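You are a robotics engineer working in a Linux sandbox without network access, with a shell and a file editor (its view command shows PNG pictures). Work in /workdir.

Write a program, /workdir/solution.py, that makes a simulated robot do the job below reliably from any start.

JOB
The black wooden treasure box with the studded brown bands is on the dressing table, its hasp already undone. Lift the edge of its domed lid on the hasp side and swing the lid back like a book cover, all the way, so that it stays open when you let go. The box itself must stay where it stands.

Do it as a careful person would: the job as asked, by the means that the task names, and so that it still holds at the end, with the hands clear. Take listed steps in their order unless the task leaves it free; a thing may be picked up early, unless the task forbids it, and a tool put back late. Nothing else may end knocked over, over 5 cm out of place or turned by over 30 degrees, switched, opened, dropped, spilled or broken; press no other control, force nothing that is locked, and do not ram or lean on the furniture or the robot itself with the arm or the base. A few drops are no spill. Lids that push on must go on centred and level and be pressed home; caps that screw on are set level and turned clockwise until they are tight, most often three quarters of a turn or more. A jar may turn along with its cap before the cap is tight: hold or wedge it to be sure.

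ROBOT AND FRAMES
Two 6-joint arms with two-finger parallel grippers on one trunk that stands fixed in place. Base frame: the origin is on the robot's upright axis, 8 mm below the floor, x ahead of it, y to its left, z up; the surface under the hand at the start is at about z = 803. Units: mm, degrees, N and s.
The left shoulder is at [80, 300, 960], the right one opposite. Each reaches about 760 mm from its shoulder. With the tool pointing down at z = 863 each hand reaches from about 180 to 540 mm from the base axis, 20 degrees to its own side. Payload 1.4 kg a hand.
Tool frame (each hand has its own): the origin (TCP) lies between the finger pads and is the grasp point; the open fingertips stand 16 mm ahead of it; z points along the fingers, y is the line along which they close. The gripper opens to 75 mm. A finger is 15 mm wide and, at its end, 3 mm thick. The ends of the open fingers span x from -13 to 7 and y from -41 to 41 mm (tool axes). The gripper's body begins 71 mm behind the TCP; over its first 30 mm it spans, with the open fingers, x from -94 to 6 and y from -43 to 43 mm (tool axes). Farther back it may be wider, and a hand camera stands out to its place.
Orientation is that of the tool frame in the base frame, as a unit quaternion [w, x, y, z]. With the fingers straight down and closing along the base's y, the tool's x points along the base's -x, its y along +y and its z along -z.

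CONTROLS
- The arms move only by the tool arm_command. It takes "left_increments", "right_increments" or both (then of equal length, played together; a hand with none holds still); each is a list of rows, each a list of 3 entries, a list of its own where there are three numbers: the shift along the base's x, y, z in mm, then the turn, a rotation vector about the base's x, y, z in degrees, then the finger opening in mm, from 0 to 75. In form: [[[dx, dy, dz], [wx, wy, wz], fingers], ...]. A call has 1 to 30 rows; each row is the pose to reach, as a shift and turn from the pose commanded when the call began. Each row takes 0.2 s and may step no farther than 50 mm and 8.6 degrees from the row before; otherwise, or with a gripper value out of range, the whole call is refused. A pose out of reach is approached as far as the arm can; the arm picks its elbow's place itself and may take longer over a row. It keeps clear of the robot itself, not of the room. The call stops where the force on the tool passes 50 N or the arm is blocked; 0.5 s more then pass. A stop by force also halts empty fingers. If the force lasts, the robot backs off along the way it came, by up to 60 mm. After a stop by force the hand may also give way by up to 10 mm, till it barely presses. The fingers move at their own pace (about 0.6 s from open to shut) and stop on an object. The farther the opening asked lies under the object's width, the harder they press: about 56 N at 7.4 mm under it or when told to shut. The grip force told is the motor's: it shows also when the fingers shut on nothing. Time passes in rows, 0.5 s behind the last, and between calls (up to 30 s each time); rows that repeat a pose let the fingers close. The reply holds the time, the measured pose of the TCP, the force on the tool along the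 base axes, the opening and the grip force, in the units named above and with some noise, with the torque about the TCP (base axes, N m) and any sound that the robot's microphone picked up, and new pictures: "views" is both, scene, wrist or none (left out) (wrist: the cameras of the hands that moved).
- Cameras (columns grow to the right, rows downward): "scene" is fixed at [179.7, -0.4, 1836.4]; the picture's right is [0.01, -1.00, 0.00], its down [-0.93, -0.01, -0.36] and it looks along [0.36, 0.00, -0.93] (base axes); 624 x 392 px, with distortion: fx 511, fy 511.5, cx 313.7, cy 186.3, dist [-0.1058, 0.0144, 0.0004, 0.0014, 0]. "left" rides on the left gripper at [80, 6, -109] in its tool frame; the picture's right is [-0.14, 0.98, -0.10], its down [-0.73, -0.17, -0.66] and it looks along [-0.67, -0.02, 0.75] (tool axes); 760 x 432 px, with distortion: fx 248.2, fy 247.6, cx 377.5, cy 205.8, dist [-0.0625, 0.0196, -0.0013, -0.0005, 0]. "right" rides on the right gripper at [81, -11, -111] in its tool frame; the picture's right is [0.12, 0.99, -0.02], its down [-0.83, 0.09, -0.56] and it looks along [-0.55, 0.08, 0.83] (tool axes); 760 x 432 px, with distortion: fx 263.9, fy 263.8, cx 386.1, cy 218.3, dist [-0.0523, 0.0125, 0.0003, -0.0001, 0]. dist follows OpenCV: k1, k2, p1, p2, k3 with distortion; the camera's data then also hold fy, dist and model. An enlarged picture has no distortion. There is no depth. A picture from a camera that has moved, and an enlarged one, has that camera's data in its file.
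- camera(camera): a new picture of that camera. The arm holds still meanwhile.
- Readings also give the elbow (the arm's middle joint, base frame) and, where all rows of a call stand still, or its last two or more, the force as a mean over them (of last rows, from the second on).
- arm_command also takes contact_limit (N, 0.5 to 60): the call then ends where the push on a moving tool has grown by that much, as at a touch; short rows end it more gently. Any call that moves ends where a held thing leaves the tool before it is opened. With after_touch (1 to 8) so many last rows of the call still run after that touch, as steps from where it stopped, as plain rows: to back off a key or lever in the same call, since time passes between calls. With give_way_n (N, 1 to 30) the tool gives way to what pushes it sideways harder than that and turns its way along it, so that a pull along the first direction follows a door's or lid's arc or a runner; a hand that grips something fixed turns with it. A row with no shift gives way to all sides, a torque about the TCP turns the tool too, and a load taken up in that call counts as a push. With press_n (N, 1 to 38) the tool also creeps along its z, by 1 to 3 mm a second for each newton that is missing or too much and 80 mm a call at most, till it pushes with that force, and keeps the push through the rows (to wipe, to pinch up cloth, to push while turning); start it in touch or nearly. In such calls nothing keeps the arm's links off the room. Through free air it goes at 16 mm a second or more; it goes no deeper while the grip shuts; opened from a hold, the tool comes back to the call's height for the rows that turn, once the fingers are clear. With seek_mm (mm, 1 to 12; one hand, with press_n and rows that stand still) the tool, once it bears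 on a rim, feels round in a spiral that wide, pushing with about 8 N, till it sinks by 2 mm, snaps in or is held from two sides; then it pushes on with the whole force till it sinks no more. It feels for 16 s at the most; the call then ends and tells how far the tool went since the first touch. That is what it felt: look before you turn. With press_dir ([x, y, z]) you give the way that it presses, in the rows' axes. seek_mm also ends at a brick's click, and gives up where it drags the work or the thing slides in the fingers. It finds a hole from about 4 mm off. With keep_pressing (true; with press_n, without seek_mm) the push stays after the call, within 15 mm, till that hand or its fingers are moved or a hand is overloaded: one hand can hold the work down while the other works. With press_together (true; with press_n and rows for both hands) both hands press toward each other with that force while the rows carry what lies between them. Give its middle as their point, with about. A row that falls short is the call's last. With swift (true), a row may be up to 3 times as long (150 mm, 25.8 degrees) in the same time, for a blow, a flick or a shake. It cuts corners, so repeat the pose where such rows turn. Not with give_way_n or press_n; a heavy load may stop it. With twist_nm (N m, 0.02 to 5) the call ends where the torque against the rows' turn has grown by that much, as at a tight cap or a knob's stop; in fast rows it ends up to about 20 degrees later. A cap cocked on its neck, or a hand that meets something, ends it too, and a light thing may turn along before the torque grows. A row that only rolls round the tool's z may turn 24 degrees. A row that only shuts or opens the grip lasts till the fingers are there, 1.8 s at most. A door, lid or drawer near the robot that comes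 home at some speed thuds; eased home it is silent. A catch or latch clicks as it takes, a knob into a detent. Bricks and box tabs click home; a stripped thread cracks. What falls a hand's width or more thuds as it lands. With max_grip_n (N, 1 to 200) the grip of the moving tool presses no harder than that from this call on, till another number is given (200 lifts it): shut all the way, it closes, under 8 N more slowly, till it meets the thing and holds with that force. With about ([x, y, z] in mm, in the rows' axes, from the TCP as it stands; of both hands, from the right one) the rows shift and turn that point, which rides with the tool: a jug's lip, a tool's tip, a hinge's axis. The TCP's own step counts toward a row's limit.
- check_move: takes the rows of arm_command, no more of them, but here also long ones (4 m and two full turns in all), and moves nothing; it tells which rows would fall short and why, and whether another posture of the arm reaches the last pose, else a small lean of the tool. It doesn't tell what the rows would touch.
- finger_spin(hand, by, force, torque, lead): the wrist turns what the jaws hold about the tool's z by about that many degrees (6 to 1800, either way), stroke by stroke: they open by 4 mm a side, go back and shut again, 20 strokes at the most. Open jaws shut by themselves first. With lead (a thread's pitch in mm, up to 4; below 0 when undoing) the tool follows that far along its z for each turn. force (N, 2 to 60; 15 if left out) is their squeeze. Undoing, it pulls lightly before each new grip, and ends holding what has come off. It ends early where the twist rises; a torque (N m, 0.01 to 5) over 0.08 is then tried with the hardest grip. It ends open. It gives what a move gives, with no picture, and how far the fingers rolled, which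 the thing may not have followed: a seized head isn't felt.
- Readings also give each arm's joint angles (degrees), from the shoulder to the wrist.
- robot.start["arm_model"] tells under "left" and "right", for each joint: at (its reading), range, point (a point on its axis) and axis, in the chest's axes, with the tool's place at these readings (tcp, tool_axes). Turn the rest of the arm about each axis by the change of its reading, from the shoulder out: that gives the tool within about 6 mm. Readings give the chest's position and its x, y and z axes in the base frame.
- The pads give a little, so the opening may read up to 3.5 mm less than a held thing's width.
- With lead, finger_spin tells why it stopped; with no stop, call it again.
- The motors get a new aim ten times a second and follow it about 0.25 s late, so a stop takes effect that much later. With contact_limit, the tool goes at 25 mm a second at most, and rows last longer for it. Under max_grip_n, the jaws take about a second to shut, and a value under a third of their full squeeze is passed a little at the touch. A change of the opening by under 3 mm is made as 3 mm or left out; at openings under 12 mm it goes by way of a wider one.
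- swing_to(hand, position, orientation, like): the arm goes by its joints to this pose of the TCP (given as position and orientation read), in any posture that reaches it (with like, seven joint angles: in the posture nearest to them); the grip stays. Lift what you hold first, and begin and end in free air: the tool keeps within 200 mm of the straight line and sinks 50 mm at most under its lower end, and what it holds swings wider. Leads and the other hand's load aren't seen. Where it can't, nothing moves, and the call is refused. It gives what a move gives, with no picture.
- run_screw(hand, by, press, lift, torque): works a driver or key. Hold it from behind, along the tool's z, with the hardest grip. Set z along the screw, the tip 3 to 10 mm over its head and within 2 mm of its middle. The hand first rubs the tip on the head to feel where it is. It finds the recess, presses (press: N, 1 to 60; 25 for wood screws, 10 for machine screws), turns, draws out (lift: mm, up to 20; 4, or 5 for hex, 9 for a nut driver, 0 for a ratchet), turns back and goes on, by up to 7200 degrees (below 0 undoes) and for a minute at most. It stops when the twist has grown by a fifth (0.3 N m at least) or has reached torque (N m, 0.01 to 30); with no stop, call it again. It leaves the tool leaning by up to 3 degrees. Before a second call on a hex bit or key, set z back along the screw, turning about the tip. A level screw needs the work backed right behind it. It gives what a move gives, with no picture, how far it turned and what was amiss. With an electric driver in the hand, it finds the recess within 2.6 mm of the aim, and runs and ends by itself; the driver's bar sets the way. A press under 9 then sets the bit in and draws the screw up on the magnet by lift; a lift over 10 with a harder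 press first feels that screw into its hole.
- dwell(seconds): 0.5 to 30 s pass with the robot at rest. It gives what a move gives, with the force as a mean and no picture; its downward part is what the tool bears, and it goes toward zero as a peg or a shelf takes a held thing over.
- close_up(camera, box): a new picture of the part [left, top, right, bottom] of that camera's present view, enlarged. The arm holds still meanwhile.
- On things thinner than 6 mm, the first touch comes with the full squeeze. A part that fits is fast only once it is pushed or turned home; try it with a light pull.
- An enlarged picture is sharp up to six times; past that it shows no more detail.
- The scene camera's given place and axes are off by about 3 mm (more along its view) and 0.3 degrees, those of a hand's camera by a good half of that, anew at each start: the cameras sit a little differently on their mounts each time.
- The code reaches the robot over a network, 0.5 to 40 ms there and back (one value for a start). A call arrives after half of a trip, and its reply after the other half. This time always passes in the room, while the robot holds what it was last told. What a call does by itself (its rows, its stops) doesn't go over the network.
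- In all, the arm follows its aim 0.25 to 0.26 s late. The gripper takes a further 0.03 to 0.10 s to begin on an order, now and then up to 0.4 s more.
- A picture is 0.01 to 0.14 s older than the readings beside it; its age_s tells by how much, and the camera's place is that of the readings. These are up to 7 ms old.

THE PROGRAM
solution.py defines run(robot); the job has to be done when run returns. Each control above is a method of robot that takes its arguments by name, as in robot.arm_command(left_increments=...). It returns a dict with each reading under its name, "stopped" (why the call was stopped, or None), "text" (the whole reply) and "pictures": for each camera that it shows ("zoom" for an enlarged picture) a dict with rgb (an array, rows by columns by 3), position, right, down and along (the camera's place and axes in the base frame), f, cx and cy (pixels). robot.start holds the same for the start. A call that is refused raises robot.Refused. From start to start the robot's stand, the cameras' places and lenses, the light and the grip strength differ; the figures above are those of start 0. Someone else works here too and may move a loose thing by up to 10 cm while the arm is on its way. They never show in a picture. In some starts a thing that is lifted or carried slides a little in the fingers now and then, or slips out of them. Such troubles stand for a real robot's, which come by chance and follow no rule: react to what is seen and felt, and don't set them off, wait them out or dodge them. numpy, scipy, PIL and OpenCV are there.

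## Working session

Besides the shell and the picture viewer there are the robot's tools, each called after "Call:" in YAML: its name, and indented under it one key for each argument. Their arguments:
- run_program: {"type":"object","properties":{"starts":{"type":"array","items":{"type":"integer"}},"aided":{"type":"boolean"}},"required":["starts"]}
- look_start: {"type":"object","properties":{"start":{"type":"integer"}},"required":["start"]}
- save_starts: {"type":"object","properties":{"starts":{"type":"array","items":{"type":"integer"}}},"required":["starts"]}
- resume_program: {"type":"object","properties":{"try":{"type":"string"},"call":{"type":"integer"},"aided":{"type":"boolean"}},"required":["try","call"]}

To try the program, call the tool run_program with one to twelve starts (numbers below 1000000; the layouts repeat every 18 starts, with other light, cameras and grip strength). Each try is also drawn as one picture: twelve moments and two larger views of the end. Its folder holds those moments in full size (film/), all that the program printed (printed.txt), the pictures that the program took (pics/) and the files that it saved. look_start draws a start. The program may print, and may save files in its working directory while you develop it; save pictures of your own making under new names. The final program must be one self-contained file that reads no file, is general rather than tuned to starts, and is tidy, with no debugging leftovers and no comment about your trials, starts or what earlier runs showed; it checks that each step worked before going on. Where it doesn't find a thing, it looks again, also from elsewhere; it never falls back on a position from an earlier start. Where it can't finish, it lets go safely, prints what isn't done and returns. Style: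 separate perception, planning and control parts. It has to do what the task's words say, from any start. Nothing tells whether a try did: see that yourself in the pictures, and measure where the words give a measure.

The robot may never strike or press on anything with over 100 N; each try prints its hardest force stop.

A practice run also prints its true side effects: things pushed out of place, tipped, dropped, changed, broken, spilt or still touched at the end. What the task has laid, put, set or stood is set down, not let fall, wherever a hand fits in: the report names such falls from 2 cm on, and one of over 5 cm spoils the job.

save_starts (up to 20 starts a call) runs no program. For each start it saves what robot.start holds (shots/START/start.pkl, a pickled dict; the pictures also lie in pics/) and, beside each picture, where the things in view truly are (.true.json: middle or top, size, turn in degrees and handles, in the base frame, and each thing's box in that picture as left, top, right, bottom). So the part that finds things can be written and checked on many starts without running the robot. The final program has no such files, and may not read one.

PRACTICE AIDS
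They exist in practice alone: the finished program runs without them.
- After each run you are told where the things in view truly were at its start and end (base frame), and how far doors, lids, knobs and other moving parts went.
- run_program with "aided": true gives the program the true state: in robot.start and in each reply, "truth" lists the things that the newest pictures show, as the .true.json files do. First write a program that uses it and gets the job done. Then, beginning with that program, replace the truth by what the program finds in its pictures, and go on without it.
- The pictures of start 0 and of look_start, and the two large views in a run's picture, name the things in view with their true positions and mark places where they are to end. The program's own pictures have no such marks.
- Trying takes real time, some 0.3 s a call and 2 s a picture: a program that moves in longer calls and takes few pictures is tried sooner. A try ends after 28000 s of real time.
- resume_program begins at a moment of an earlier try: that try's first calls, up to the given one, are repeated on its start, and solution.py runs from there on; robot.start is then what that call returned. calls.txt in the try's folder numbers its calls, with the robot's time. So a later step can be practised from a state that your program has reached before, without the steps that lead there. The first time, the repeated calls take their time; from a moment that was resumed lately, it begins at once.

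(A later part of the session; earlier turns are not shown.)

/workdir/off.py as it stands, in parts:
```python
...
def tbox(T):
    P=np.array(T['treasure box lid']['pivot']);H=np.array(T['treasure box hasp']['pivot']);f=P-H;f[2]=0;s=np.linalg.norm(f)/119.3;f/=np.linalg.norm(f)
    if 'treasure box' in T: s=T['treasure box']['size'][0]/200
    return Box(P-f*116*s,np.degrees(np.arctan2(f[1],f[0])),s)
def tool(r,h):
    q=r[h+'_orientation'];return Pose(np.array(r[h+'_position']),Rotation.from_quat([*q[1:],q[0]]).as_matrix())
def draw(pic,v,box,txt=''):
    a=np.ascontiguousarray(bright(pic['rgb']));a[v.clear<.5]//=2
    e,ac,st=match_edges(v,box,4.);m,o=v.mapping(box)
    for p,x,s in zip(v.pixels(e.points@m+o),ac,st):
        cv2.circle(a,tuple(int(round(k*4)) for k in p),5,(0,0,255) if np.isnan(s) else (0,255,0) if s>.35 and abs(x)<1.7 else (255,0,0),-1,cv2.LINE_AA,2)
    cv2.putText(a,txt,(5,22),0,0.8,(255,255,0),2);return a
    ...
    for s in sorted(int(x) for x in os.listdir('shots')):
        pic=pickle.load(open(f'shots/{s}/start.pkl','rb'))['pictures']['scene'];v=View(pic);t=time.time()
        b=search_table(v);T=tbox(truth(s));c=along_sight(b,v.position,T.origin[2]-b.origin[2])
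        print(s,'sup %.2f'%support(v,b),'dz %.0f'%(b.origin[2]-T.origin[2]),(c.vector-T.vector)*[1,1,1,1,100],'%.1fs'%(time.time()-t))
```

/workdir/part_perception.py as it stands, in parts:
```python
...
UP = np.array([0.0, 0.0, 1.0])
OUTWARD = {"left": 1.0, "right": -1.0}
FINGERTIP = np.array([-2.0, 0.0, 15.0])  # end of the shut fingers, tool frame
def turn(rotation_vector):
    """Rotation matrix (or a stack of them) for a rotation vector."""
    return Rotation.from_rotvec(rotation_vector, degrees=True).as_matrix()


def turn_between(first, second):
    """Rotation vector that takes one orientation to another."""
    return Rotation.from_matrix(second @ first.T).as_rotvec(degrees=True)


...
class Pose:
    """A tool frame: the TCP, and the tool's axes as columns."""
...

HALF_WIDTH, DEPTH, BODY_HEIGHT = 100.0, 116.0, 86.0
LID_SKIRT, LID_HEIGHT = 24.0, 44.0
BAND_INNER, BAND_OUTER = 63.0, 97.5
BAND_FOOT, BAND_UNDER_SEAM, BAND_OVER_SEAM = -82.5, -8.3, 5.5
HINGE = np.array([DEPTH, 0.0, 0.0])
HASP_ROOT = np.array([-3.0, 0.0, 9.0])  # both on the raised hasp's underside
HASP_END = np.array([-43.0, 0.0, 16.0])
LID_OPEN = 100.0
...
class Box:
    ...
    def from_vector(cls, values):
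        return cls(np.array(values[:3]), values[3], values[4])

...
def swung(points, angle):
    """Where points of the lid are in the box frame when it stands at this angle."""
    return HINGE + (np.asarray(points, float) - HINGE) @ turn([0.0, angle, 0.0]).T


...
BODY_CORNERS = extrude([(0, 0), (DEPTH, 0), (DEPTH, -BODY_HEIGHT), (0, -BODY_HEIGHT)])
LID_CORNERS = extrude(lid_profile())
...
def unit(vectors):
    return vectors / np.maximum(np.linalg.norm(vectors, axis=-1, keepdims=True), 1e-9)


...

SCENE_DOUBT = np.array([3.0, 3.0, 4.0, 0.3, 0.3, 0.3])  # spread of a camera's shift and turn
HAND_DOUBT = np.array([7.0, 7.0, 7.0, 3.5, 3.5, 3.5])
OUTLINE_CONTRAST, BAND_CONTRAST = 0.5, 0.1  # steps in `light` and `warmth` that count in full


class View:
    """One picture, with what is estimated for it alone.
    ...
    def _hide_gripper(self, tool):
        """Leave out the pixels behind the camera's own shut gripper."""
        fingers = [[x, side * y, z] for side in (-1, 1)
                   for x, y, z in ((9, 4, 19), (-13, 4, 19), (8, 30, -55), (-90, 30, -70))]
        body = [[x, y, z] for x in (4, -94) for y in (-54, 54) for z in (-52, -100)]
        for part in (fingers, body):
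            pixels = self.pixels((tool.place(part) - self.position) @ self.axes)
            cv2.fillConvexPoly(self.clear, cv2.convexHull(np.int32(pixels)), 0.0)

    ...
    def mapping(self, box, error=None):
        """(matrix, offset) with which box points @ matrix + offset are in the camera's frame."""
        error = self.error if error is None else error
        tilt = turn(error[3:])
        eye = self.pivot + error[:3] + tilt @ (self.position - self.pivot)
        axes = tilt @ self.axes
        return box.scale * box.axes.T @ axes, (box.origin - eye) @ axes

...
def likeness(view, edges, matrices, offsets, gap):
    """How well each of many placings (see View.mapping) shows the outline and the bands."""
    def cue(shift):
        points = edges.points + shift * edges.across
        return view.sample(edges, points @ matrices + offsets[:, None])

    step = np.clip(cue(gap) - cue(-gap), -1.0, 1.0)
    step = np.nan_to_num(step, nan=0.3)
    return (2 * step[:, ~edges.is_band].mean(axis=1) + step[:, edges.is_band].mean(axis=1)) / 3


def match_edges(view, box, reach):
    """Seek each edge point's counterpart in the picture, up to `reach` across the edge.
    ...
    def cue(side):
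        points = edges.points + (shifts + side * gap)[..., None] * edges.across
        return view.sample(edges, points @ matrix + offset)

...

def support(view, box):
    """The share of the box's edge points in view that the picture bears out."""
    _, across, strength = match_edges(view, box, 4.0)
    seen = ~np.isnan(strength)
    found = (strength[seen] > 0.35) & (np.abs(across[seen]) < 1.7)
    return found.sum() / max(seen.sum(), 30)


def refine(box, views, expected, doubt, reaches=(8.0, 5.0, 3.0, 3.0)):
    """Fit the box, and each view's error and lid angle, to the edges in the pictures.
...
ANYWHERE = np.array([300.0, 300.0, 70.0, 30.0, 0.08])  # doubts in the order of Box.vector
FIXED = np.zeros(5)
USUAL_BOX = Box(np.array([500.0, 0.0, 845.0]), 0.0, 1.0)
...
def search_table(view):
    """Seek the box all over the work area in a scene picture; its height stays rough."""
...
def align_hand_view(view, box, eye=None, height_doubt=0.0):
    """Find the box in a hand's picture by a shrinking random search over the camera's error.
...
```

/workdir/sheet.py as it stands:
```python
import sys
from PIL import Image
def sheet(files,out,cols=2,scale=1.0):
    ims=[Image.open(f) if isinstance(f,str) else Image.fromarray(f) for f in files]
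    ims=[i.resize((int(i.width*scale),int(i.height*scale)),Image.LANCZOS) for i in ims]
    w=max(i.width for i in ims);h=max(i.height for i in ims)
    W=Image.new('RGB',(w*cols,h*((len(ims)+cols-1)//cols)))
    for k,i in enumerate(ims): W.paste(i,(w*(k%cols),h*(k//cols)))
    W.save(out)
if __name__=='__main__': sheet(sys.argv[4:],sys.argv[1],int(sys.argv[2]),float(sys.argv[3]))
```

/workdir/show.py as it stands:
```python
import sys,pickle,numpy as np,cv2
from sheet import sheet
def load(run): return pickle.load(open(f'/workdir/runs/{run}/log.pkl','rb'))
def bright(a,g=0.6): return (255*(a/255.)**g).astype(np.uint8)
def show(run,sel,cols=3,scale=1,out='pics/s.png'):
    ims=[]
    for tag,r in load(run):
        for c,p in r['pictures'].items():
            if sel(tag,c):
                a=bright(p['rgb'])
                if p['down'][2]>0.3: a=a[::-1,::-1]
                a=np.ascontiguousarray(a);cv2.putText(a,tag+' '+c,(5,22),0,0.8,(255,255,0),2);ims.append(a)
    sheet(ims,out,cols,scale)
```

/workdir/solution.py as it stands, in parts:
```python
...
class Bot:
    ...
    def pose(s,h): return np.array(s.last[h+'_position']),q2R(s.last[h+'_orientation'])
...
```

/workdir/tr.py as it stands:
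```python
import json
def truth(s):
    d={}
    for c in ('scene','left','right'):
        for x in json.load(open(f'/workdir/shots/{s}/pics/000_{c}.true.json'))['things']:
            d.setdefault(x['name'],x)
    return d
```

```bash
cd /workdir; cat > off2.py <<'E'
from off import *
ims=[]
for run in sys.argv[1:]:
    L=load(run);D={t:r for t,r in L};T=tbox(D['top']['T']);h=list(D['look']['pictures'])[0]
    p0=D['park']['pictures']['scene'];v0=View(p0);b=search_table(v0)
    rep=lambda n,v,b:print('  ',n,'sup %.2f'%support(v,b),'box err',(b.vector-T.vector)*[1,1,1,1,100],'view err',v.error,'lid %.1f'%v.lid)
    print(run,h);rep('scene',v0,b)
    pt=D['top']['pictures']['zoom'];top=View(pt);top.error=v0.error;b=refine(b,[top],USUAL_BOX,ANYWHERE);rep('top  ',top,b)
    pl=D['look']['pictures'][h];look=View(pl,tool(D['look'],h));t=time.time();b=align_hand_view(look,b,top.position,30);t=time.time()-t
    b=refine(b,[top,look],USUAL_BOX,ANYWHERE);rep('look ',look,b)
    pp=D['pre']['pictures'][h];pre=View(pp,tool(D['pre'],h));align_hand_view(pre,b)
    b=refine(b,[top,look,pre],USUAL_BOX,ANYWHERE);rep('pre  ',pre,b);print('   top err',top.error,'look err',look.error,t)
    ims+=[draw(pt,top,b),draw(pl,look,b),draw(pp,pre,b)]
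    last=pre
    for tag in('under','a30','a62','a74','a102','back'):
        r=D[tag];v=View(r['pictures'][h],tool(r,h));v.error=last.error;v.expected_error=last.error;v.lid=r['T']['treasure box lid']['now'];v.lid_doubt=5
        refine(b,[v],b,FIXED,(12,8,5,3,3));rep(tag+' (%.1f)'%r['T']['treasure box lid']['now'],v,b);last=v
sheet(ims[:9],'pics/s.png',3,0.8)
E
python3 off2.py 006_start0 006_start1 006_start5 006_start10 006_start12
```

```text
006_start0 left
   scene sup 0.91 box err [ 12.6   7.6 -22.3  -1.2   2.6] view err [-0.  -0.  -0.1  0.5 -0.2 -0. ] lid 0.0
   top   sup 0.93 box err [  4.3   3.5 -24.4  -0.3   2.4] view err [-0.  -0.  -0.1  0.3  0.2 -0. ] lid 0.0
   look  sup 0.92 box err [-5.3  0.2  2.3 -0.3 -0.5] view err [ 0.3  3.2  0.4 -2.4  0.8 -1. ] lid 0.0
   pre   sup 0.89 box err [-4.7 -0.9  0.8 -0.3 -0.4] view err [-0.5  4.   1.7 -0.9  2.1 -1.8] lid 0.0
   top err [-0.  -1.2 -0.4  0.2  0.2 -0. ] look err [ 0.5  2.4 -0.9 -2.3  0.8 -1. ] 0.43779802322387695
   under (-0.0) sup 0.91 box err [-4.7 -0.9  0.8 -0.3 -0.4] view err [-2.   1.  -1.3 -0.6  1.4 -1.4] lid -0.5
   a30 (23.8) sup 1.00 box err [-4.7 -0.9  0.8 -0.3 -0.4] view err [-6.2  2.  -5.6 -1.   0.9 -3.1] lid 23.2
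   a62 (55.7) sup 0.94 box err [-4.7 -0.9  0.8 -0.3 -0.4] view err [-7.1  0.2 -2.5 -1.9  0.5 -2.4] lid 58.2
   a74 (68.1) sup 0.88 box err [-4.7 -0.9  0.8 -0.3 -0.4] view err [-7.2 -2.  -4.9 -2.2  0.2 -2.5] lid 67.4
   a102 (100.0) sup 0.98 box err [-4.7 -0.9  0.8 -0.3 -0.4] view err [-9.7 -0.6 -0.9 -1.6  0.2 -2.9] lid 98.6
   back (100.0) sup 0.99 box err [-4.7 -0.9  0.8 -0.3 -0.4] view err [-9.8  8.3 -1.1 -1.4  0.2 -3.3] lid 98.8
006_start1 left
   scene sup 0.93 box err [-8.1 -1.  27.6  0.  -2.7] view err [ 0.  -0.  -0.2  0.1 -0.2  0. ] lid 0.0
   top   sup 0.90 box err [-8.5  7.3 27.2 -0.2 -2.8] view err [ 0.  -0.  -0.2  0.6 -0.2  0. ] lid 0.0
   look  sup 0.92 box err [-5.2  4.6 11.3 -0.3 -1.2] view err [ 0.6 11.7  4.4  0.5  3.5  2.3] lid 0.0
   pre   sup 0.89 box err [-8.2  1.2 13.2 -0.3 -1.5] view err [ 5.6 11.1  0.8  0.2  3.8  1.6] lid 0.0
   top err [-0.7 -3.5 -2.3  0.4 -0.1 -0.1] look err [-1.7  7.8  6.   0.5  3.5  2.2] 0.4142322540283203
   under (-0.0) sup 0.91 box err [-8.2  1.2 13.2 -0.3 -1.5] view err [ 2.9  7.5 -2.7  0.4  4.4  1.7] lid -0.6
   a30 (22.2) sup 0.94 box err [-8.2  1.2 13.2 -0.3 -1.5] view err [ 1.5  5.5 -9.7 -0.4  4.   0.5] lid 21.1
   a62 (56.9) sup 0.92 box err [-8.2  1.2 13.2 -0.3 -1.5] view err [  1.4   0.8 -13.9  -2.9   4.7   1.1] lid 53.5
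   a74 (71.5) sup 0.94 box err [-8.2  1.2 13.2 -0.3 -1.5] view err [ -3.3   1.9 -12.6  -2.5   3.6   1.5] lid 66.6
   a102 (100.0) sup 0.51 box err [-8.2  1.2 13.2 -0.3 -1.5] view err [ -1.4   1.9 -10.6  -0.6   3.1  -0.4] lid 99.4
   back (-0.0) sup 0.88 box err [-8.2  1.2 13.2 -0.3 -1.5] view err [  3.2  11.7 -10.6  -0.9   3.    0.1] lid -1.3
006_start5 right
   scene sup 0.85 box err [15.7 -8.  -9.2 -0.6  1.2] view err [-0.   0.   0.2 -0.6 -0.   0. ] lid 0.0
   top   sup 0.96 box err [ 12.6  -6.  -11.7  -0.1   0.8] view err [-0.   0.   0.2 -0.3  0.2 -0. ] lid 0.0
   look  sup 0.88 box err [ 3.7 -4.  -2.8 -0.2 -0.3] view err [ 8.6 -3.   2.9  1.5 -1.5 -0.3] lid 0.0
   pre   sup 0.91 box err [ 6.4 -3.3 -8.6 -0.2  0.3] view err [-1.6 -3.1  4.3  2.4 -0.8  0.3] lid 0.0
   top err [-1.5  1.2 -0.8 -0.2  0.3 -0. ] look err [ 9.9 -3.3 -1.3  1.5 -1.5 -0.2] 0.42596960067749023
   under (-0.0) sup 0.99 box err [ 6.4 -3.3 -8.6 -0.2  0.3] view err [-3.4 -5.2  5.4  2.2 -0.4  0.8] lid 0.1
   a30 (27.7) sup 0.96 box err [ 6.4 -3.3 -8.6 -0.2  0.3] view err [-10.2  -6.1   5.3   2.3  -2.5   0.8] lid 32.2
   a62 (56.3) sup 0.91 box err [ 6.4 -3.3 -8.6 -0.2  0.3] view err [-6.7 -3.7  3.2  3.  -1.9  0.5] lid 58.2
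   a74 (66.4) sup 0.89 box err [ 6.4 -3.3 -8.6 -0.2  0.3] view err [-5.7 -2.8  2.5  3.  -1.9  0.7] lid 67.0
   a102 (100.0) sup 0.86 box err [ 6.4 -3.3 -8.6 -0.2  0.3] view err [-15.1   2.1   7.9   0.1  -4.4  -2.6] lid 97.6
   back (100.0) sup 0.95 box err [ 6.4 -3.3 -8.6 -0.2  0.3] view err [-7.  -7.1  4.3  2.5 -1.8  0.8] lid 100.1
006_start10 left
   scene sup 0.99 box err [-0.1  1.7  6.3 -0.4 -2.1] view err [ 0.  -0.  -0.2  0.5 -0.3 -0. ] lid 0.0
   top   sup 0.97 box err [-3.   1.5  7.6 -0.3 -2. ] view err [ 0.  -0.  -0.2  0.6 -0.2 -0. ] lid 0.0
   look  sup 0.97 box err [-5.6  0.3  6.6 -0.2 -1.9] view err [ 3.9  3.2  1.4  1.7  1.6 -2.8] lid 0.0
   pre   sup 0.92 box err [-6.7 -0.6  3.6 -0.2 -1.6] view err [ 4.2  3.3  3.7  3.4  0.3 -0.8] lid 0.0
   top err [-1.2 -1.1 -1.   0.5 -0.1  0.1] look err [ 2.3  2.7 -1.3  1.7  1.6 -2.8] 0.3946998119354248
   under (-0.0) sup 0.90 box err [-6.7 -0.6  3.6 -0.2 -1.6] view err [ 1.1 -0.3  0.7  3.5  0.9 -0.4] lid -0.6
   a30 (25.1) sup 0.99 box err [-6.7 -0.6  3.6 -0.2 -1.6] view err [-3.2 -0.  -4.9  3.3  0.1 -1.7] lid 24.0
   a62 (57.1) sup 0.95 box err [-6.7 -0.6  3.6 -0.2 -1.6] view err [-5.6 -1.6  0.6  2.9  0.5 -1.1] lid 61.9
   a74 (69.2) sup 0.92 box err [-6.7 -0.6  3.6 -0.2 -1.6] view err [-7.3 -2.3 -0.1  2.8  0.1 -0.9] lid 73.2
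   a102 (100.0) sup 0.92 box err [-6.7 -0.6  3.6 -0.2 -1.6] view err [-7.7 -4.6 -2.4  2.6  1.5 -1.1] lid 98.7
   back (100.0) sup 0.99 box err [-6.7 -0.6  3.6 -0.2 -1.6] view err [-4.7  2.6  0.7  3.5 -0.8 -1.2] lid 99.4
006_start12 right
   scene sup 0.86 box err [ -5.3 -11.5  10.9  -0.1  -1.3] view err [-0.   0.   0.1 -0.8  0.2  0. ] lid 0.0
   top   sup 0.96 box err [-2.9 -7.2 10.5 -0.1 -1.4] view err [-0.   0.   0.1 -0.4  0.1  0. ] lid 0.0
   look  sup 0.95 box err [-4.2 -5.   8.6 -0.1 -1.3] view err [ 2.8 -6.5  2.9  0.   1.4 -1.5] lid 0.0
   pre   sup 0.85 box err [-3.9 -3.4  5.8 -0.  -1.1] view err [ 0.8 -6.4  3.2  0.9  1.4 -1.6] lid 0.0
   top err [-0.6  2.2 -1.1 -0.3  0.1  0.1] look err [ 2.5 -5.3  0.6  0.   1.4 -1.5] 0.42727017402648926
   under (-0.0) sup 0.87 box err [-3.9 -3.4  5.8 -0.  -1.1] view err [-0.1 -3.2  0.8  0.9  1.8 -1.6] lid -0.5
   a30 (23.7) sup 0.85 box err [-3.9 -3.4  5.8 -0.  -1.1] view err [-5.5 -4.2 -0.8  0.9  0.5 -0.9] lid 26.0
   a62 (55.7) sup 0.87 box err [-3.9 -3.4  5.8 -0.  -1.1] view err [-7.5 -3.1  1.2  1.2  0.2 -1.4] lid 59.5
   a74 (67.4) sup 0.82 box err [-3.9 -3.4  5.8 -0.  -1.1] view err [-8.2 -2.5  1.3  1.2 -0.1 -1.3] lid 69.7
   a102 (100.0) sup 0.87 box err [-3.9 -3.4  5.8 -0.  -1.1] view err [-3.  -2.7 -0.7  1.7  2.  -0.8] lid 102.4
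   back (100.0) sup 0.90 box err [-3.9 -3.4  5.8 -0.  -1.1] view err [-5.9 -5.9  2.2  0.9  0.2 -1.6] lid 100.3
```

View /workdir/pics/s.png

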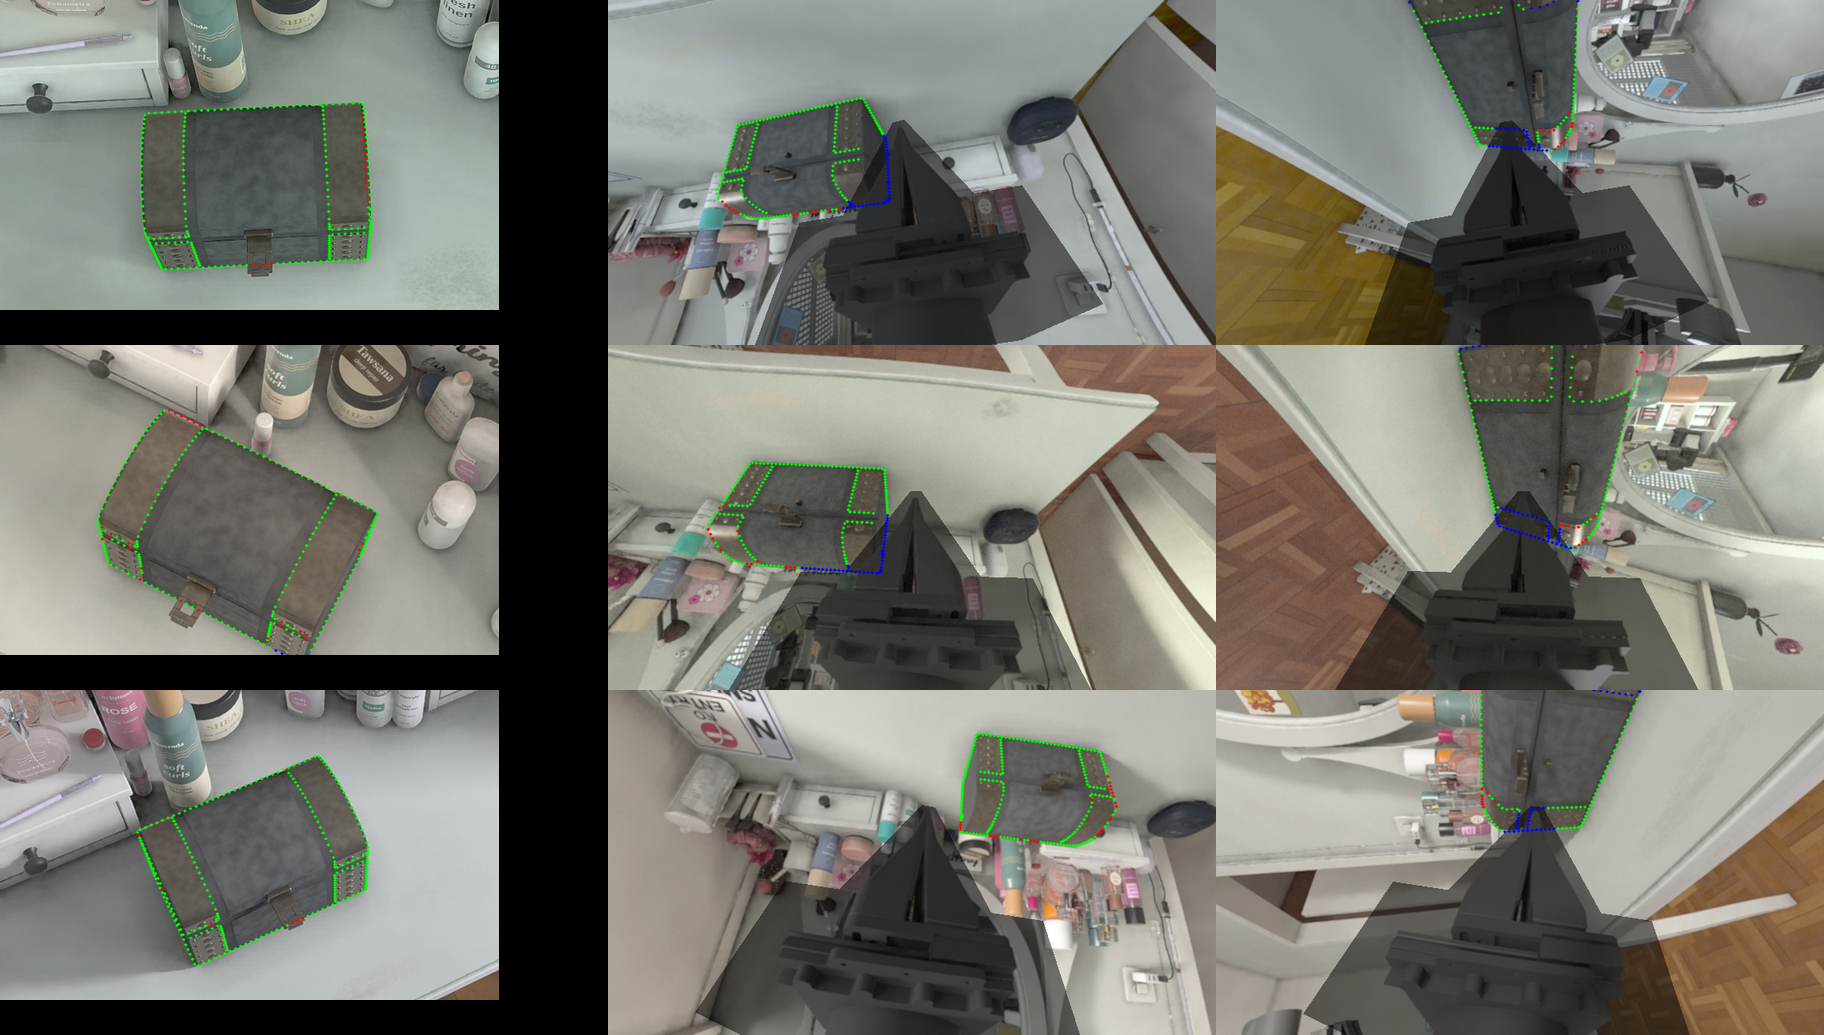

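```bash
cd /workdir; cat > ba.py <<'E'
from off import *
import part_perception as pp
obs=[]
def add(v,b,name):
    if support(v,b)<0.8: return
    e,ac,st=match_edges(v,b,3.);m,o=v.mapping(b);k=st>0.5
    rays=unit((e.points+ac[:,None]*e.across)@m+o)[k]
    R=m/b.scale;eye=-o@np.linalg.inv(m)
    obs.append(dict(rays=rays@R.T,eye=eye,lid=v.lid,band=e.is_band[k],pts=e.points[k],ac=e.across[k],on=e.on_lid[k],name=name))
for run in sys.argv[1:]:
    L=load(run);D={t:r for t,r in L};T=tbox(D['top']['T']);h=list(D['look']['pictures'])[0]
    top=View(D['top']['pictures']['zoom']);b=refine(T,[top],T,ANYWHERE,(20,14,8,5,3))
    look=View(D['look']['pictures'][h],tool(D['look'],h));b=align_hand_view(look,b,top.position,30)
    b=refine(b,[top,look],USUAL_BOX,ANYWHERE);add(top,b,'top');add(look,b,'look');last=look
    for tag in('pre','under','a30','a62','a74','a102','back'):
        r=D[tag];v=View(r['pictures'][h],tool(r,h));v.error=last.error;v.expected_error=last.error;v.lid=r['T']['treasure box lid']['now']
        refine(b,[v],b,FIXED,(12,8,5,3,3));add(v,b,tag);last=v
    v=View(D['end']['pictures']['zoom']);v.error=top.error;v.lid=D['end']['T']['treasure box lid']['now'];refine(b,[v],b,FIXED);add(v,b,'end')
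L=load('007_start8')
for t,r in L:
    if 'zoom' in r['pictures']:
        T=tbox(r['T']);v=View(r['pictures']['zoom'],tool(r,'left' if t=='front' else 'right'));v.clear[:]=1;align_hand_view(v,T);refine(T,[v],T,FIXED);print(t,support(v,T));add(v,T,t);add(v,T,t)
names='depth body skirt height inner under over proud hx hz inset'.split()
# linearised: residual = across . (moved point - ray point)
A=[];B=[];n=len(obs);rows=[]
for i,o in enumerate(obs):
    P=o['pts'];Q=np.where(o['on'][:,None],swung(P,-o['lid']),P);N=len(P);J=np.zeros((N,3,len(names)));band=o['band'];on=o['on']
    J[:,0,0]=Q[:,0]/DEPTH
    J[:,2,1]=np.where(~on&~band,Q[:,2]/BODY_HEIGHT,0)
    a=(2*Q[:,0]/DEPTH-1)**2;top=on&(Q[:,2]>LID_SKIRT-.1)
    J[:,2,2]=top*a;J[:,2,3]=top*(1-a)
    J[:,1,4]=band*np.sign(Q[:,1])*(abs(abs(Q[:,1])-BAND_INNER)<.01)
    J[:,2,5]=band*(abs(Q[:,2]-BAND_UNDER_SEAM)<.01);J[:,2,6]=band*(abs(Q[:,2]-BAND_OVER_SEAM)<.01)
    J[:,0,7]=-1.*(band&~top)
    Rl=turn([0,o['lid'],0]);J[on]=Rl@J[on]
    J[on,:,8]=(np.eye(3)-Rl)[:,0];J[on,:,9]=(np.eye(3)-Rl)[:,2]
    g=np.einsum('ni,nij->nj',o['ac'],J);g[:,10]=-1.*~band
    d=P-o['eye'];rho=np.linalg.norm(d,axis=1)
    res=(o['rays']*o['ac']).sum(1)*rho
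    cam=np.zeros((N,6*n));cam[:,6*i:6*i+3]=o['ac'];cam[:,6*i+3:6*i+6]=np.cross(d,o['ac'])/57.3
    A.append(np.c_[g,cam]);B.append(res)
A=np.vstack(A);B=np.concatenate(B);w=np.ones(len(B));print(n,A.shape,'before',np.median(abs(B)))
for it in range(8):
    x=np.linalg.solve((A*w[:,None]).T@A+0.003*np.eye(A.shape[1]),(A*w[:,None]).T@B);r=B-A@x;w=1/(1+(r/0.5)**2)
print('after',np.median(abs(r)));print({k:round(v,2) for k,v in zip(names,x.tolist())})
for t in('top','look','pre','under','a30','a62','a74','a102','back'):
    print(t,np.mean([x[len(names)+6*i:][:6] for i,o in enumerate(obs) if o['name']==t],0))
E
python3 ba.py 006_start0 006_start1 006_start5 006_start10 006_start12
```

```text
front 0.9285714285714286
side 0.33774834437086093
52 (7067, 323) before 0.29991705577914085
after 0.16672654852917823
{'depth': -1.58, 'body': 0.68, 'skirt': 4.03, 'height': 2.27, 'inner': -1.03, 'under': 0.68, 'over': -0.33, 'proud': 0.21, 'hx': -0.29, 'hz': 0.02, 'inset': 0.61}
top [ 2.  -0.9  5.5  0.   0.2  0.1]
look [ 3.7  0.5  0.4 -0.   0.5 -0.3]
pre [ 3.3  1.6  2.2 -0.1  1.  -0.2]
under [2.6 0.  1.2 0.  1.  0.1]
a30 [ 2.3  0.  -1.5  0.1  0.4 -0.1]
a62 [ 0.5  0.5 -2.4 -0.3  0.1 -0. ]
a74 [ 0.3 -0.  -2.1 -0.2  0.2 -0.1]
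a102 [ 1.8  0.2  0.3 -0.1  0.7 -0.1]
back [ 0.1  0.6  0.1 -0.1  0.  -0.1]/workdir/part_perception.py:259: RuntimeWarning: Mean of empty slice.
  return (2 * step[:, ~edges.is_band].mean(axis=1) + step[:, edges.is_band].mean(axis=1)) / 3
numpy/_core/_methods.py:136: RuntimeWarning: invalid value encountered in divide
  ret = um.true_divide(
```

```bash
cd /workdir; python3 - <<'E'
s=open('part_perception.py').read()
s=s.replace("HALF_WIDTH, DEPTH, BODY_HEIGHT = 100.0, 116.0, 86.0","HALF_WIDTH, DEPTH, BODY_HEIGHT = 99.5, 113.5, 86.0")
s=s.replace("LID_SKIRT, LID_HEIGHT = 24.0, 44.0","LID_SKIRT, LID_HEIGHT = 27.5, 45.7")
s=s.replace("BAND_INNER, BAND_OUTER = 63.0, 97.5","BAND_INNER, BAND_OUTER = 62.0, 97.0")
s=s.replace("-82.5, -8.3, 5.5","-82.5, -7.6, 5.2")
s=s.replace("HINGE = np.array([DEPTH, 0.0, 0.0])","HINGE = np.array([115.5, 0.0, 0.0])")
open('part_perception.py','w').write(s)
E
sed -i 's/P-f\*116\*s/P-f*115.5*s/' off.py
python3 -W ignore ba.py 006_start0 006_start1 006_start5 006_start10 006_start12;  python3 off2.py 006_start0 006_start1 006_start5 006_start10 006_start12 | grep -v "scene\|top" | sed 's/box err.*view/view/' | cut -c1-100
```

```text
front 0.9405405405405406
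side 0.3092105263157895
52 (7321, 323) before 0.18395729370831448
after 0.16553213795060406
{'depth': -0.18, 'body': 0.48, 'skirt': 1.66, 'height': 0.9, 'inner': -0.52, 'under': 0.05, 'over': -0.23, 'proud': 0.17, 'hx': -0.36, 'hz': 0.02, 'inset': 0.57}
top [ 0.3 -0.3  4.2 -0.   0.1  0. ]
look [ 1.4  0.4  1.1 -0.   0.3 -0.1]
pre [ 0.7  0.2  1.1 -0.   0.4 -0. ]
under [ 0.7  0.1  1.  -0.   0.5  0. ]
a30 [ 0.9  0.1  0.4  0.   0.3 -0. ]
a62 [ 0.8  0.1 -0.2 -0.1  0.2 -0. ]
a74 [ 0.4  0.1  0.1 -0.1  0.1 -0. ]
a102 [ 0.2  0.2  0.8 -0.   0.2 -0. ]
back [-0.2  0.4  1.2 -0.1  0.1 -0.1]
006_start0 left
   look  sup 0.94 view err [-2.7  2.4 -0.2 -2.1  0.4 -0.3] lid 0.0
   pre   sup 0.93 view err [-2.6  3.1 -0.2 -0.6  0.7 -1.3] lid 0.0
   under (-0.0) sup 0.93 view err [-3.5  1.  -0.5 -0.5  0.8 -1.3] lid 0.1
   a30 (23.8) sup 1.00 view err [-6.8  1.9 -3.2 -0.7  0.6 -2.6] lid 23.8
   a62 (55.7) sup 1.00 view err [-3.9 -1.4 -3.9 -1.8  1.  -2.6] lid 55.6
   a74 (68.1) sup 0.95 view err [-7.3 -1.6 -3.  -1.6 -0.2 -2.5] lid 66.7
   a102 (100.0) sup 0.96 view err [-9.9  1.3  1.2 -1.4 -0.6 -2.8] lid 99.7
   back (100.0) sup 0.97 view err [-8.4  6.7 -0.4 -1.   0.4 -3. ] lid 98.8
006_start1 left
   look  sup 0.95 view err [-2.8  8.2  3.   0.6  3.2  3. ] lid 0.0
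   pre   sup 0.90 view err [ 3.4  8.6 -1.   0.2  2.9  1.8] lid 0.0
   under (-0.0) sup 0.93 view err [ 1.3  5.5 -3.   0.3  3.7  1.7] lid -0.0
   a30 (22.2) sup 0.97 view err [ 0.3  3.5 -7.7 -0.   3.6  1.2] lid 22.0
   a62 (56.9) sup 0.94 view err [ 0.4  0.4 -9.9 -1.7  4.   1.5] lid 55.4
   a74 (71.5) sup 0.96 view err [-5.   3.3 -7.1 -1.4  2.6  1.7] lid 69.9
   a102 (100.0) sup 0.79 view err [-9.7  5.7 -5.2  0.2  1.7  1. ] lid 101.3
   back (-0.0) sup 0.90 view err [ 3.   7.4 -8.3 -0.2  3.1  1. ] lid -0.7
006_start5 right
   look  sup 0.93 view err [ 6.4 -1.4  1.9  1.1 -1.7 -0.5] lid 0.0
   pre   sup 0.91 view err [-4.2 -6.6  3.   2.7 -1.2  1. ] lid 0.0
   under (-0.0) sup 0.98 view err [-5.8 -3.7  3.4  2.1 -1.4  0.5] lid 0.3
   a30 (27.7) sup 0.95 view err [-9.2 -3.3  3.7  2.1 -2.1  0.6] lid 30.4
   a62 (56.3) sup 0.91 view err [-6.5 -1.7  3.2  2.3 -1.9  0.6] lid 57.6
   a74 (66.4) sup 0.93 view err [-5.5 -1.   2.5  2.4 -2.   1. ] lid 66.7
   a102 (100.0) sup 0.85 view err [-14.3   2.2   7.2   0.1  -4.4  -2.5] lid 98.6
   back (100.0) sup 0.95 view err [-6.5 -4.3  3.   2.2 -1.6  0.6] lid 100.2
006_start10 left
   look  sup 0.99 view err [ 2.8  0.4  0.3  1.8  1.  -2.1] lid 0.0
   pre   sup 0.98 view err [ 4.7  0.6  2.   3.7 -0.8 -0.7] lid 0.0
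   under (-0.0) sup 0.92 view err [ 2.1 -2.5  1.2  3.5  0.3 -0.4] lid -0.0
   a30 (25.1) sup 0.99 view err [-0.9 -2.5 -2.8  3.4 -0.  -1.2] lid 24.6
   a62 (57.1) sup 0.94 view err [-1.1 -4.1 -0.1  3.1  0.6 -1.1] lid 59.6
   a74 (69.2) sup 0.96 view err [-4.4 -4.6 -0.9  2.9 -0.2 -1. ] lid 70.0
   a102 (100.0) sup 0.87 view err [-1.5 -6.9 -3.9  3.3 -2.  -0.1] lid 99.3
   back (100.0) sup 0.98 view err [-0.5 -0.2  0.7  3.6 -0.6 -1. ] lid 99.6
006_start12 right
   look  sup 0.97 view err [ 1.6 -4.9  2.2 -0.2  1.3 -1.9] lid 0.0
   pre   sup 0.87 view err [-0.5 -5.4  0.9  0.7  0.3 -1.7] lid 0.0
   under (-0.0) sup 0.92 view err [-1.5 -2.7  0.5  0.8  0.9 -1.6] lid 0.2
   a30 (23.7) sup 0.87 view err [-2.9 -3.1 -1.7  0.8  0.9 -1.2] lid 24.0
   a62 (55.7) sup 0.91 view err [-5.1 -2.  -0.1  1.   0.4 -1.4] lid 56.9
   a74 (67.4) sup 0.86 view err [-6.8 -1.5  0.4  1.  -0.3 -1.2] lid 67.6
   a102 (100.0) sup 0.90 view err [-3.5 -1.4 -0.5  1.3  1.  -1.4] lid 100.9
   back (100.0) sup 0.89 view err [-3.6 -4.8  1.2  0.8  0.4 -1.8] lid 100.7
```

```bash
cd /workdir; python3 - <<'E'
s=open('part_perception.py').read()
s=s.replace("99.5, 113.5, 86.0","99.5, 113.0, 86.3")
s=s.replace("27.5, 45.7","29.3, 46.3")
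s=s.replace("BAND_INNER, BAND_OUTER = 62.0","BAND_INNER, BAND_OUTER = 61.8")
s=s.replace("[115.5, 0.0, 0.0]","[115.0, 0.0, 0.0]")
s=s.replace("SCENE_DOUBT = np.array([3.0, 3.0, 4.0, 0.3, 0.3, 0.3])","SCENE_DOUBT = np.array([4.0, 4.0, 5.0, 0.4, 0.4, 0.4])")
s=s.replace("HAND_DOUBT = np.array([7.0, 7.0, 7.0, 3.5, 3.5, 3.5])","HAND_DOUBT = np.array([7.0, 7.0, 7.0, 3.5, 3.5, 3.5])\nDRIFT_DOUBT = np.array([3.0, 3.0, 3.0, 1.0, 1.0, 1.0])  # of its change over a short move")
s=s.replace("""    return (2 * step[:, ~edges.is_band].mean(axis=1) + step[:, edges.is_band].mean(axis=1)) / 3""","""    return step.mean(axis=1)""")
s=s.replace("""    step = np.clip(cue(gap) - cue(-gap), -1.0, 1.0)
    step = np.nan_to_num(step, nan=0.3)
    return step.mean(axis=1)""","""    step = np.clip(cue(gap) - cue(-gap), -1.0, 1.0)
    return np.nan_to_num(step, nan=0.3).mean(axis=1)""")
s=s.replace("((9, 4, 19), (-13, 4, 19), (8, 30, -55), (-90, 30, -70))","((9, 4, 19), (-13, 4, 19), (2, 27, -45), (-90, 30, -70))")
s=s.replace("for x in (4, -94) for y in (-54, 54) for z in (-52, -100)","for x in (-4, -94) for y in (-54, 54) for z in (-54, -100)")
s=s.replace('''def support(view, box):
    """The share of the box's edge points in view that the picture bears out."""
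    _, across, strength = match_edges(view, box, 4.0)
    seen = ~np.isnan(strength)
''','''def support(view, box, lid_only=False):
    """The share of the box's edge points in view that the picture bears out."""
    edges, across, strength = match_edges(view, box, 4.0)
    seen = ~np.isnan(strength) & (edges.on_lid | (not lid_only))
''')
s+='''

def measure_lid(view, box, guesses, box_doubt=FIXED):
    """Fit the lid from each guessed angle. Returns the best angle (None if unclear) and its box."""
    fits = []
    for guess in guesses:
        view.error, view.lid, view.lid_doubt = view.expected_error, guess, 6.0
        fitted = refine(box, [view], box, box_doubt, (14.0, 9.0, 5.0, 3.0, 3.0))
        fits.append((support(view, fitted, lid_only=True), fitted, view.error, view.lid))
    share, fitted, view.error, view.lid = max(fits, key=lambda fit: fit[0])
    return (view.lid if share >= ENOUGH_LID_SUPPORT else None), fitted


def frame_round(view, box):
    """The part of a picture that holds the box with its lid shut or open."""
    matrix, offset = view.mapping(box)
    corners = np.vstack([BODY_CORNERS, LID_CORNERS, swung(LID_CORNERS, LID_OPEN)])
    pixels = view.pixels(corners @ matrix + offset)
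    size = view.light.shape[::-1]
    low, high = np.clip(pixels.min(axis=0) - 15, 0, size), np.clip(pixels.max(axis=0) + 15, 0, size)
    return [int(value) for value in (*low, *high)]
'''
s=s.replace("OUTLINE_CONTRAST, BAND_CONTRAST = 0.5, 0.1  # steps in `light` and `warmth` that count in full\n","OUTLINE_CONTRAST, BAND_CONTRAST = 0.5, 0.1  # steps in `light` and `warmth` that count in full\nENOUGH_SUPPORT, ENOUGH_LID_SUPPORT = 0.6, 0.45\n")
open('part_perception.py','w').write(s)
E
cat > part_rest.py <<'E'


# ----------------------------------------------------------------------------
# Planning
# ----------------------------------------------------------------------------

PITCHES = (14.0, 20.0, 26.0, 32.0)  # of the fingers below level; the flattest pushes the box least
TOE_IN = 6.0
BEARING = (HASP_ROOT + HASP_END) / 2  # where the fingertip carries the lid
UNDER = BEARING - 28 * UP
AHEAD = UNDER - [40.0, 0.0, 0.0]
SWING_STEP = 4.0
LID_AJAR, LID_OVER_BALANCE = 20.0, 84.0


def tool_axes(pitch, yaw=0.0, roll=0.0):
    """The fingers point `pitch` below level toward `yaw`; with no roll they close sideways."""
    down = np.diag([-1.0, 1.0, -1.0])
    return turn(yaw * UP) @ turn([0.0, pitch - 90.0, 0.0]) @ down @ turn([0.0, 0.0, roll])


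def rest_pose(side, spread=320.0):
    """High and to the side, out of the scene camera's view of the table."""
    return Pose(np.array([300.0, OUTWARD[side] * spread, 1000.0]), tool_axes(80.0))


def swing_angles(start, end):
    """Lid angles in small steps from `start` (left out) to `end`."""
    count = max(1, int(np.ceil(abs(end - start) / SWING_STEP)))
    return np.linspace(start, end, count + 1)[1:]


@dataclass
class Plan:
    """One hand's poses for a box, as its readings should tell them.

    `tip_error` is how far the fingertip truly lies from where it is read.
    """
    box: Box
    side: str
    pitch: float
    tip_error: np.ndarray

    def tip_at(self, point):
        """The flat fingers, camera to the outside, with their tip at a point of the box frame."""
        outward = OUTWARD[self.side]
        axes = tool_axes(self.pitch, self.box.yaw - outward * TOE_IN, outward * 90.0)
        return Pose(self.box.place(point) - self.tip_error - axes @ FINGERTIP, axes)

    def far_look(self):
        """Higher than the box, where the hand's camera sees all of it beside the fingers."""
        place = self.box.place([-85.0, OUTWARD[self.side] * 165.0, 85.0])
        return Pose(place, tool_axes(65.0, self.box.yaw))

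    def near_look(self):
        return self.tip_at([HASP_END[0] - 37.0, OUTWARD[self.side] * 15.0, 15.0])

    def carry(self, lid):
        return self.tip_at(swung(BEARING, lid))

    def leave(self, lid):
        """Upward first, so that the fingers can't drag the lid's edge, then toward the robot."""
        tip = swung(BEARING, lid)
        return [self.tip_at(tip + [-15.0, 0.0, 22.0]), self.tip_at([-60.0, 0.0, tip[2] + 22.0])]

    def route(self):
        """What has to be in reach, with room below for aiming against the joints' friction."""
        approach = [self.far_look(), self.near_look(), self.tip_at(AHEAD - 20 * UP), self.tip_at(UNDER)]
        swing = [self.carry(lid) for lid in np.linspace(0.0, LID_OPEN, 5)]
        return approach + swing + self.leave(LID_OPEN)


# ----------------------------------------------------------------------------
# Control
# ----------------------------------------------------------------------------

ATTEMPTS = 4
LID_TOLERANCE = 5.0


class Trouble(Exception):
    """A step did not work."""


class Arm:
    """Moves one hand, fingers shut, by steps from where its readings say that it is."""
    ROW_LENGTH, ROW_TURN, MOST_ROWS = 25.0, 6.0, 30

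    def __init__(self, robot, side):
        self.robot, self.side = robot, side
        self._read(robot.start)

    def _read(self, reply):
        w, x, y, z = reply[f"{self.side}_orientation"]
        self.pose = Pose(np.array(reply[f"{self.side}_position"], float),
                         Rotation.from_quat([x, y, z, w]).as_matrix())

    def _way_to(self, target):
        return target.position - self.pose.position, turn_between(self.pose.axes, target.axes)

    def _increments(self, ways):
        return {f"{self.side}_increments": [[shift.tolist(), spin.tolist(), 0] for shift, spin in ways]}

    def reaches(self, poses):
        reply = self.robot.check_move(**self._increments(map(self._way_to, poses)))
        return "fall short" not in reply["text"]

    def move(self, target, row_length=ROW_LENGTH):
        shift, spin = self._way_to(target)
        rows = max(np.linalg.norm(shift) / row_length, np.linalg.norm(spin) / self.ROW_TURN, 1.0)
        calls = int(np.ceil(rows / self.MOST_ROWS))
        shares = np.linspace(0.0, 1.0 / calls, int(np.ceil(rows / calls)) + 1)[1:]
        for _ in range(calls):
            reply = self.robot.arm_command(**self._increments((s * shift, s * spin) for s in shares))
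            self._read(reply)
            if reply["stopped"]:
                raise Trouble(f"the {self.side} arm was stopped: {reply['stopped']}")

    def settle(self, target, tolerance=2.5, row_length=ROW_LENGTH):
        """Move, then aim again by what the soft joints have left over."""
        for _ in range(5):
            self.move(target, row_length)
            miss = np.linalg.norm(target.tip - self.pose.tip)
            if miss <= tolerance:
                return
        if miss > tolerance + 5.0:
            raise Trouble(f"the {self.side} hand stays {miss:.0f} mm from its aim")

    def wait(self, seconds):
        self._read(self.robot.dwell(seconds=seconds))

    def look(self):
        self.wait(0.5)
        return View(self.robot.camera(camera=self.side)["pictures"][self.side], self.pose)


class Job:
    """The steps of opening the lid; each checks its result and raises Trouble if it failed."""

    def __init__(self, robot):
        self.robot = robot
        self.arms = {side: Arm(robot, side) for side in OUTWARD}
        self.plan = None
        self.views = []
        self.hand_error = np.zeros(6)
        self.way_out = []  # poses by which the working hand gets clear from where it is now

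    @property
    def arm(self):
        return self.arms[self.plan.side]

    def attempt(self, other_hand):
        box, overview = self.find_box()
        self.views, self.hand_error = [overview], np.zeros(6)
        sides = sorted(OUTWARD, key=lambda side: OUTWARD[side] * box.origin[1], reverse=not other_hand)
        self.choose_plan(box, sides)
        self.measure_from(self.plan.far_look(), height_doubt=30.0)
        self.choose_plan(self.plan.box, [self.plan.side])
        self.way_out = [self.plan.far_look()]
        self.measure_from(self.plan.near_look())
        self.reach_under()
        self.lift_edge()
        seen_open = self.swing_back()
        self.withdraw()
        self.confirm_open(seen_open)

    def scene_view(self):
        return View(self.robot.camera(camera="scene")["pictures"]["scene"])

    def scene_close_up(self, view, box):
        return View(self.robot.close_up(camera="scene", box=frame_round(view, box))["pictures"]["zoom"])

    def sightings(self):
        """The likeliest box in one view after another: the scene camera's, then the hands'."""
        for spread in (320.0, 400.0):
            for side, arm in self.arms.items():
                arm.move(rest_pose(side, spread))
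            whole = self.scene_view()
            box = search_table(whole)
            if support(whole, box) >= ENOUGH_SUPPORT / 2:
                view = self.scene_close_up(whole, box)
                view.error = whole.error
                yield refine(box, [view], USUAL_BOX, ANYWHERE), view
        for side, arm in self.arms.items():
            arm.move(rest_pose(side, 220.0))
            view = arm.look()
            arm.move(rest_pose(side))
            yield search_table(view), view

    def find_box(self):
        for box, view in self.sightings():
            if support(view, box) >= ENOUGH_SUPPORT:
                return box, view
        raise Trouble("no camera shows the shut box")

    def choose_plan(self, box, sides):
        for side in sides:
            for pitch in PITCHES:
                plan = Plan(box, side, pitch, self.hand_error[:3])
                if self.arms[side].reaches(plan.route()):
                    self.plan = plan
                    return
        raise Trouble("the lid's path is out of reach")

    def measure_from(self, pose, height_doubt=0.0):
        """Look with the hand, and fit the box and the hand's error to all pictures so far."""
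        self.arm.settle(pose, tolerance=8.0)
        view = self.arm.look()
        box = align_hand_view(view, self.plan.box, self.views[0].position, height_doubt)
        self.views.append(view)
        box = refine(box, self.views, USUAL_BOX, ANYWHERE)
        if support(view, box) < ENOUGH_SUPPORT or (np.abs(view.error) > 3.5 * HAND_DOUBT).any():
            raise Trouble("the hand's camera doesn't show the box where it was")
        self.plan.box = box
        self.adopt_error(view)

    def adopt_error(self, view):
        self.hand_error, self.plan.tip_error = view.error, view.error[:3]

    def watch_lid(self, guesses):
        """The lid's angle (None if unclear) as the working hand's camera shows it, and the view."""
        view = self.arm.look()
        view.expected_error, view.doubt = self.hand_error, DRIFT_DOUBT
        return measure_lid(view, self.plan.box, guesses)[0], view

    def reach_under(self):
        """Bring the fingertip under the hasp without touching anything."""
        self.arm.settle(self.plan.tip_at(AHEAD))
        self.way_out = [self.plan.tip_at(AHEAD), self.plan.near_look(), self.plan.far_look()]
        for _ in range(3):
            self.arm.settle(self.plan.tip_at(UNDER), tolerance=2.0, row_length=8.0)
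            _, view = self.watch_lid([0.0])
            if support(view, self.plan.box) < ENOUGH_SUPPORT:
                break
            self.adopt_error(view)
            if np.linalg.norm(self.plan.tip_at(UNDER).tip - self.arm.pose.tip) < 7.0:
                return
        raise Trouble("the fingertip is not seen under the hasp")

    def carry(self, start, end):
        """Follow the lid's arc. Short of its balance, the way out sets the lid down again."""
        for lid in swing_angles(start, end):
            if lid < LID_OVER_BALANCE:
                self.way_out.insert(0, self.arm.pose)
            else:
                self.way_out = self.plan.leave(lid)
            self.arm.settle(self.plan.carry(lid), row_length=6.0)

    def lift_edge(self):
        self.carry(-3 * SWING_STEP, LID_AJAR)
        lid, _ = self.watch_lid([LID_AJAR, 0.0])
        if lid is not None and lid < LID_TOLERANCE:
            self.way_out = self.plan.leave(LID_AJAR) + [self.plan.far_look()]
            raise Trouble("the lid did not come up")

    def swing_back(self):
        """Carry the lid past its balance, and on to its stop unless it has sunk there by itself."""
        self.carry(LID_AJAR, LID_OVER_BALANCE)
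        if self.lid_at_stop():
            return True
        self.carry(LID_OVER_BALANCE, LID_OPEN)
        return self.lid_at_stop()

    def lid_at_stop(self):
        self.arm.wait(1.0)
        lid, _ = self.watch_lid([LID_OPEN, LID_OVER_BALANCE, 0.0])
        return lid is not None and lid > LID_OPEN - LID_TOLERANCE

    def withdraw(self):
        if self.plan is None:
            return
        while self.way_out:
            self.arm.settle(self.way_out.pop(0), tolerance=6.0, row_length=12.0)
        self.arm.move(rest_pose(self.plan.side))

    def confirm_open(self, seen_open):
        """With the hands clear, see that the lid has stayed at its stop."""
        view = self.scene_close_up(self.scene_view(), self.plan.box)
        view.expected_error = self.views[0].error
        lid, _ = measure_lid(view, self.plan.box, [LID_OPEN, LID_OVER_BALANCE, 0.0])
        if lid is None and not seen_open:
            raise Trouble("the lid can't be made out")
        if lid is not None and lid < LID_OPEN - LID_TOLERANCE:
            raise Trouble(f"the lid stands at {lid:.0f} degrees")


def run(robot):
    job = Job(robot)
    for attempt in range(ATTEMPTS):
        try:
            job.attempt(other_hand=attempt == 2)
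            print("The lid is open all the way and the hands are clear.")
            return
        except (Trouble, robot.Refused) as trouble:
            print(f"Attempt {attempt + 1}: {trouble}.")
        try:
            job.withdraw()
        except (Trouble, robot.Refused) as trouble:
            print(f"The hand could not get clear: {trouble}.")
            break
    print("Not done: the lid of the treasure box is not seen open all the way.")
E
cat > part_dev.py <<'E'


# ---- development wrapper ----
import pickle as _pk
_run = run
_LOG = []
def _wrap():
    np.set_printoptions(suppress=True, precision=1, linewidth=200)
    g = globals()
    init = View.__init__
    def vinit(self, picture, tool=None):
        init(self, picture, tool); self.pic = picture; self.tool = tool
    View.__init__ = vinit
    def rec(tag, v, b, **kw):
        _LOG.append(dict(tag=tag, pic=v.pic, tool=v.tool and (v.tool.position, v.tool.axes), box=b.vector, error=v.error.copy(), exp=v.expected_error.copy(),
                         doubt=v.doubt, lid=v.lid, sup=support(v, b), lsup=support(v, b, True), **kw))
    ml = measure_lid
    def measure(view, box, guesses, *a):
        r = ml(view, box, guesses, *a); rec('lid', view, box, guesses=guesses); return r
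    g['measure_lid'] = measure
    mf = Job.measure_from
    def measure_from(self, *a, **k):
        try: mf(self, *a, **k)
        finally: rec('hand', self.views[-1], self.plan.box, pitch=self.plan.pitch, side=self.plan.side)
    Job.measure_from = measure_from
    sg = Job.sightings
    def sightings(self):
        for b, v in sg(self):
            rec('sight', v, b); yield b, v
    Job.sightings = sightings
def run(robot):
    _wrap()
    try: _run(robot)
    finally: _pk.dump(_LOG, open('dev.pkl', 'wb'))
E
cat > rep.py <<'E'
from off import *
def views(run):
    for e in pickle.load(open(run+'/dev.pkl','rb')):
        v=View(e['pic'],e['tool'] and Pose(*e['tool']));v.error=e['error'];v.expected_error=e['exp'];v.doubt=e['doubt'];v.lid=e['lid']
        yield e,v,Box.from_vector(e['box'])
def picture(run,scale=0.7,cols=3):
    sheet([draw(e['pic'],v,b,'%s %.0f'%(e['tag'],v.lid)) for e,v,b in views(run)],'pics/s.png',cols,scale)
if __name__=='__main__':
  for run in sorted(sum([glob.glob(f'runs/{a}*') for a in sys.argv[1:]],[])):
    s=int(run.split('start')[1]);T=tbox(truth(s%18));L=pickle.load(open(run+'/dev.pkl','rb'));H=[e for e in L if e['tag']=='hand']
    print(s,H[-1]['side'][0],int(H[-1]['pitch']),'box',(H[-1]['box']-T.vector)*[1,1,1,1,100],'sup',' '.join('%d'%(100*e['sup']) for e in L),'lid',' '.join('%.1f/%d'%(e['lid'],100*e['lsup']) for e in L if e['tag']=='lid'),'d',*[e['error'][:3].round().astype(int) for e in L if e['tool']])
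E
cat part_perception.py part_rest.py part_dev.py > solution.py; python3 -c "import solution"
```

```text
(no output)
```

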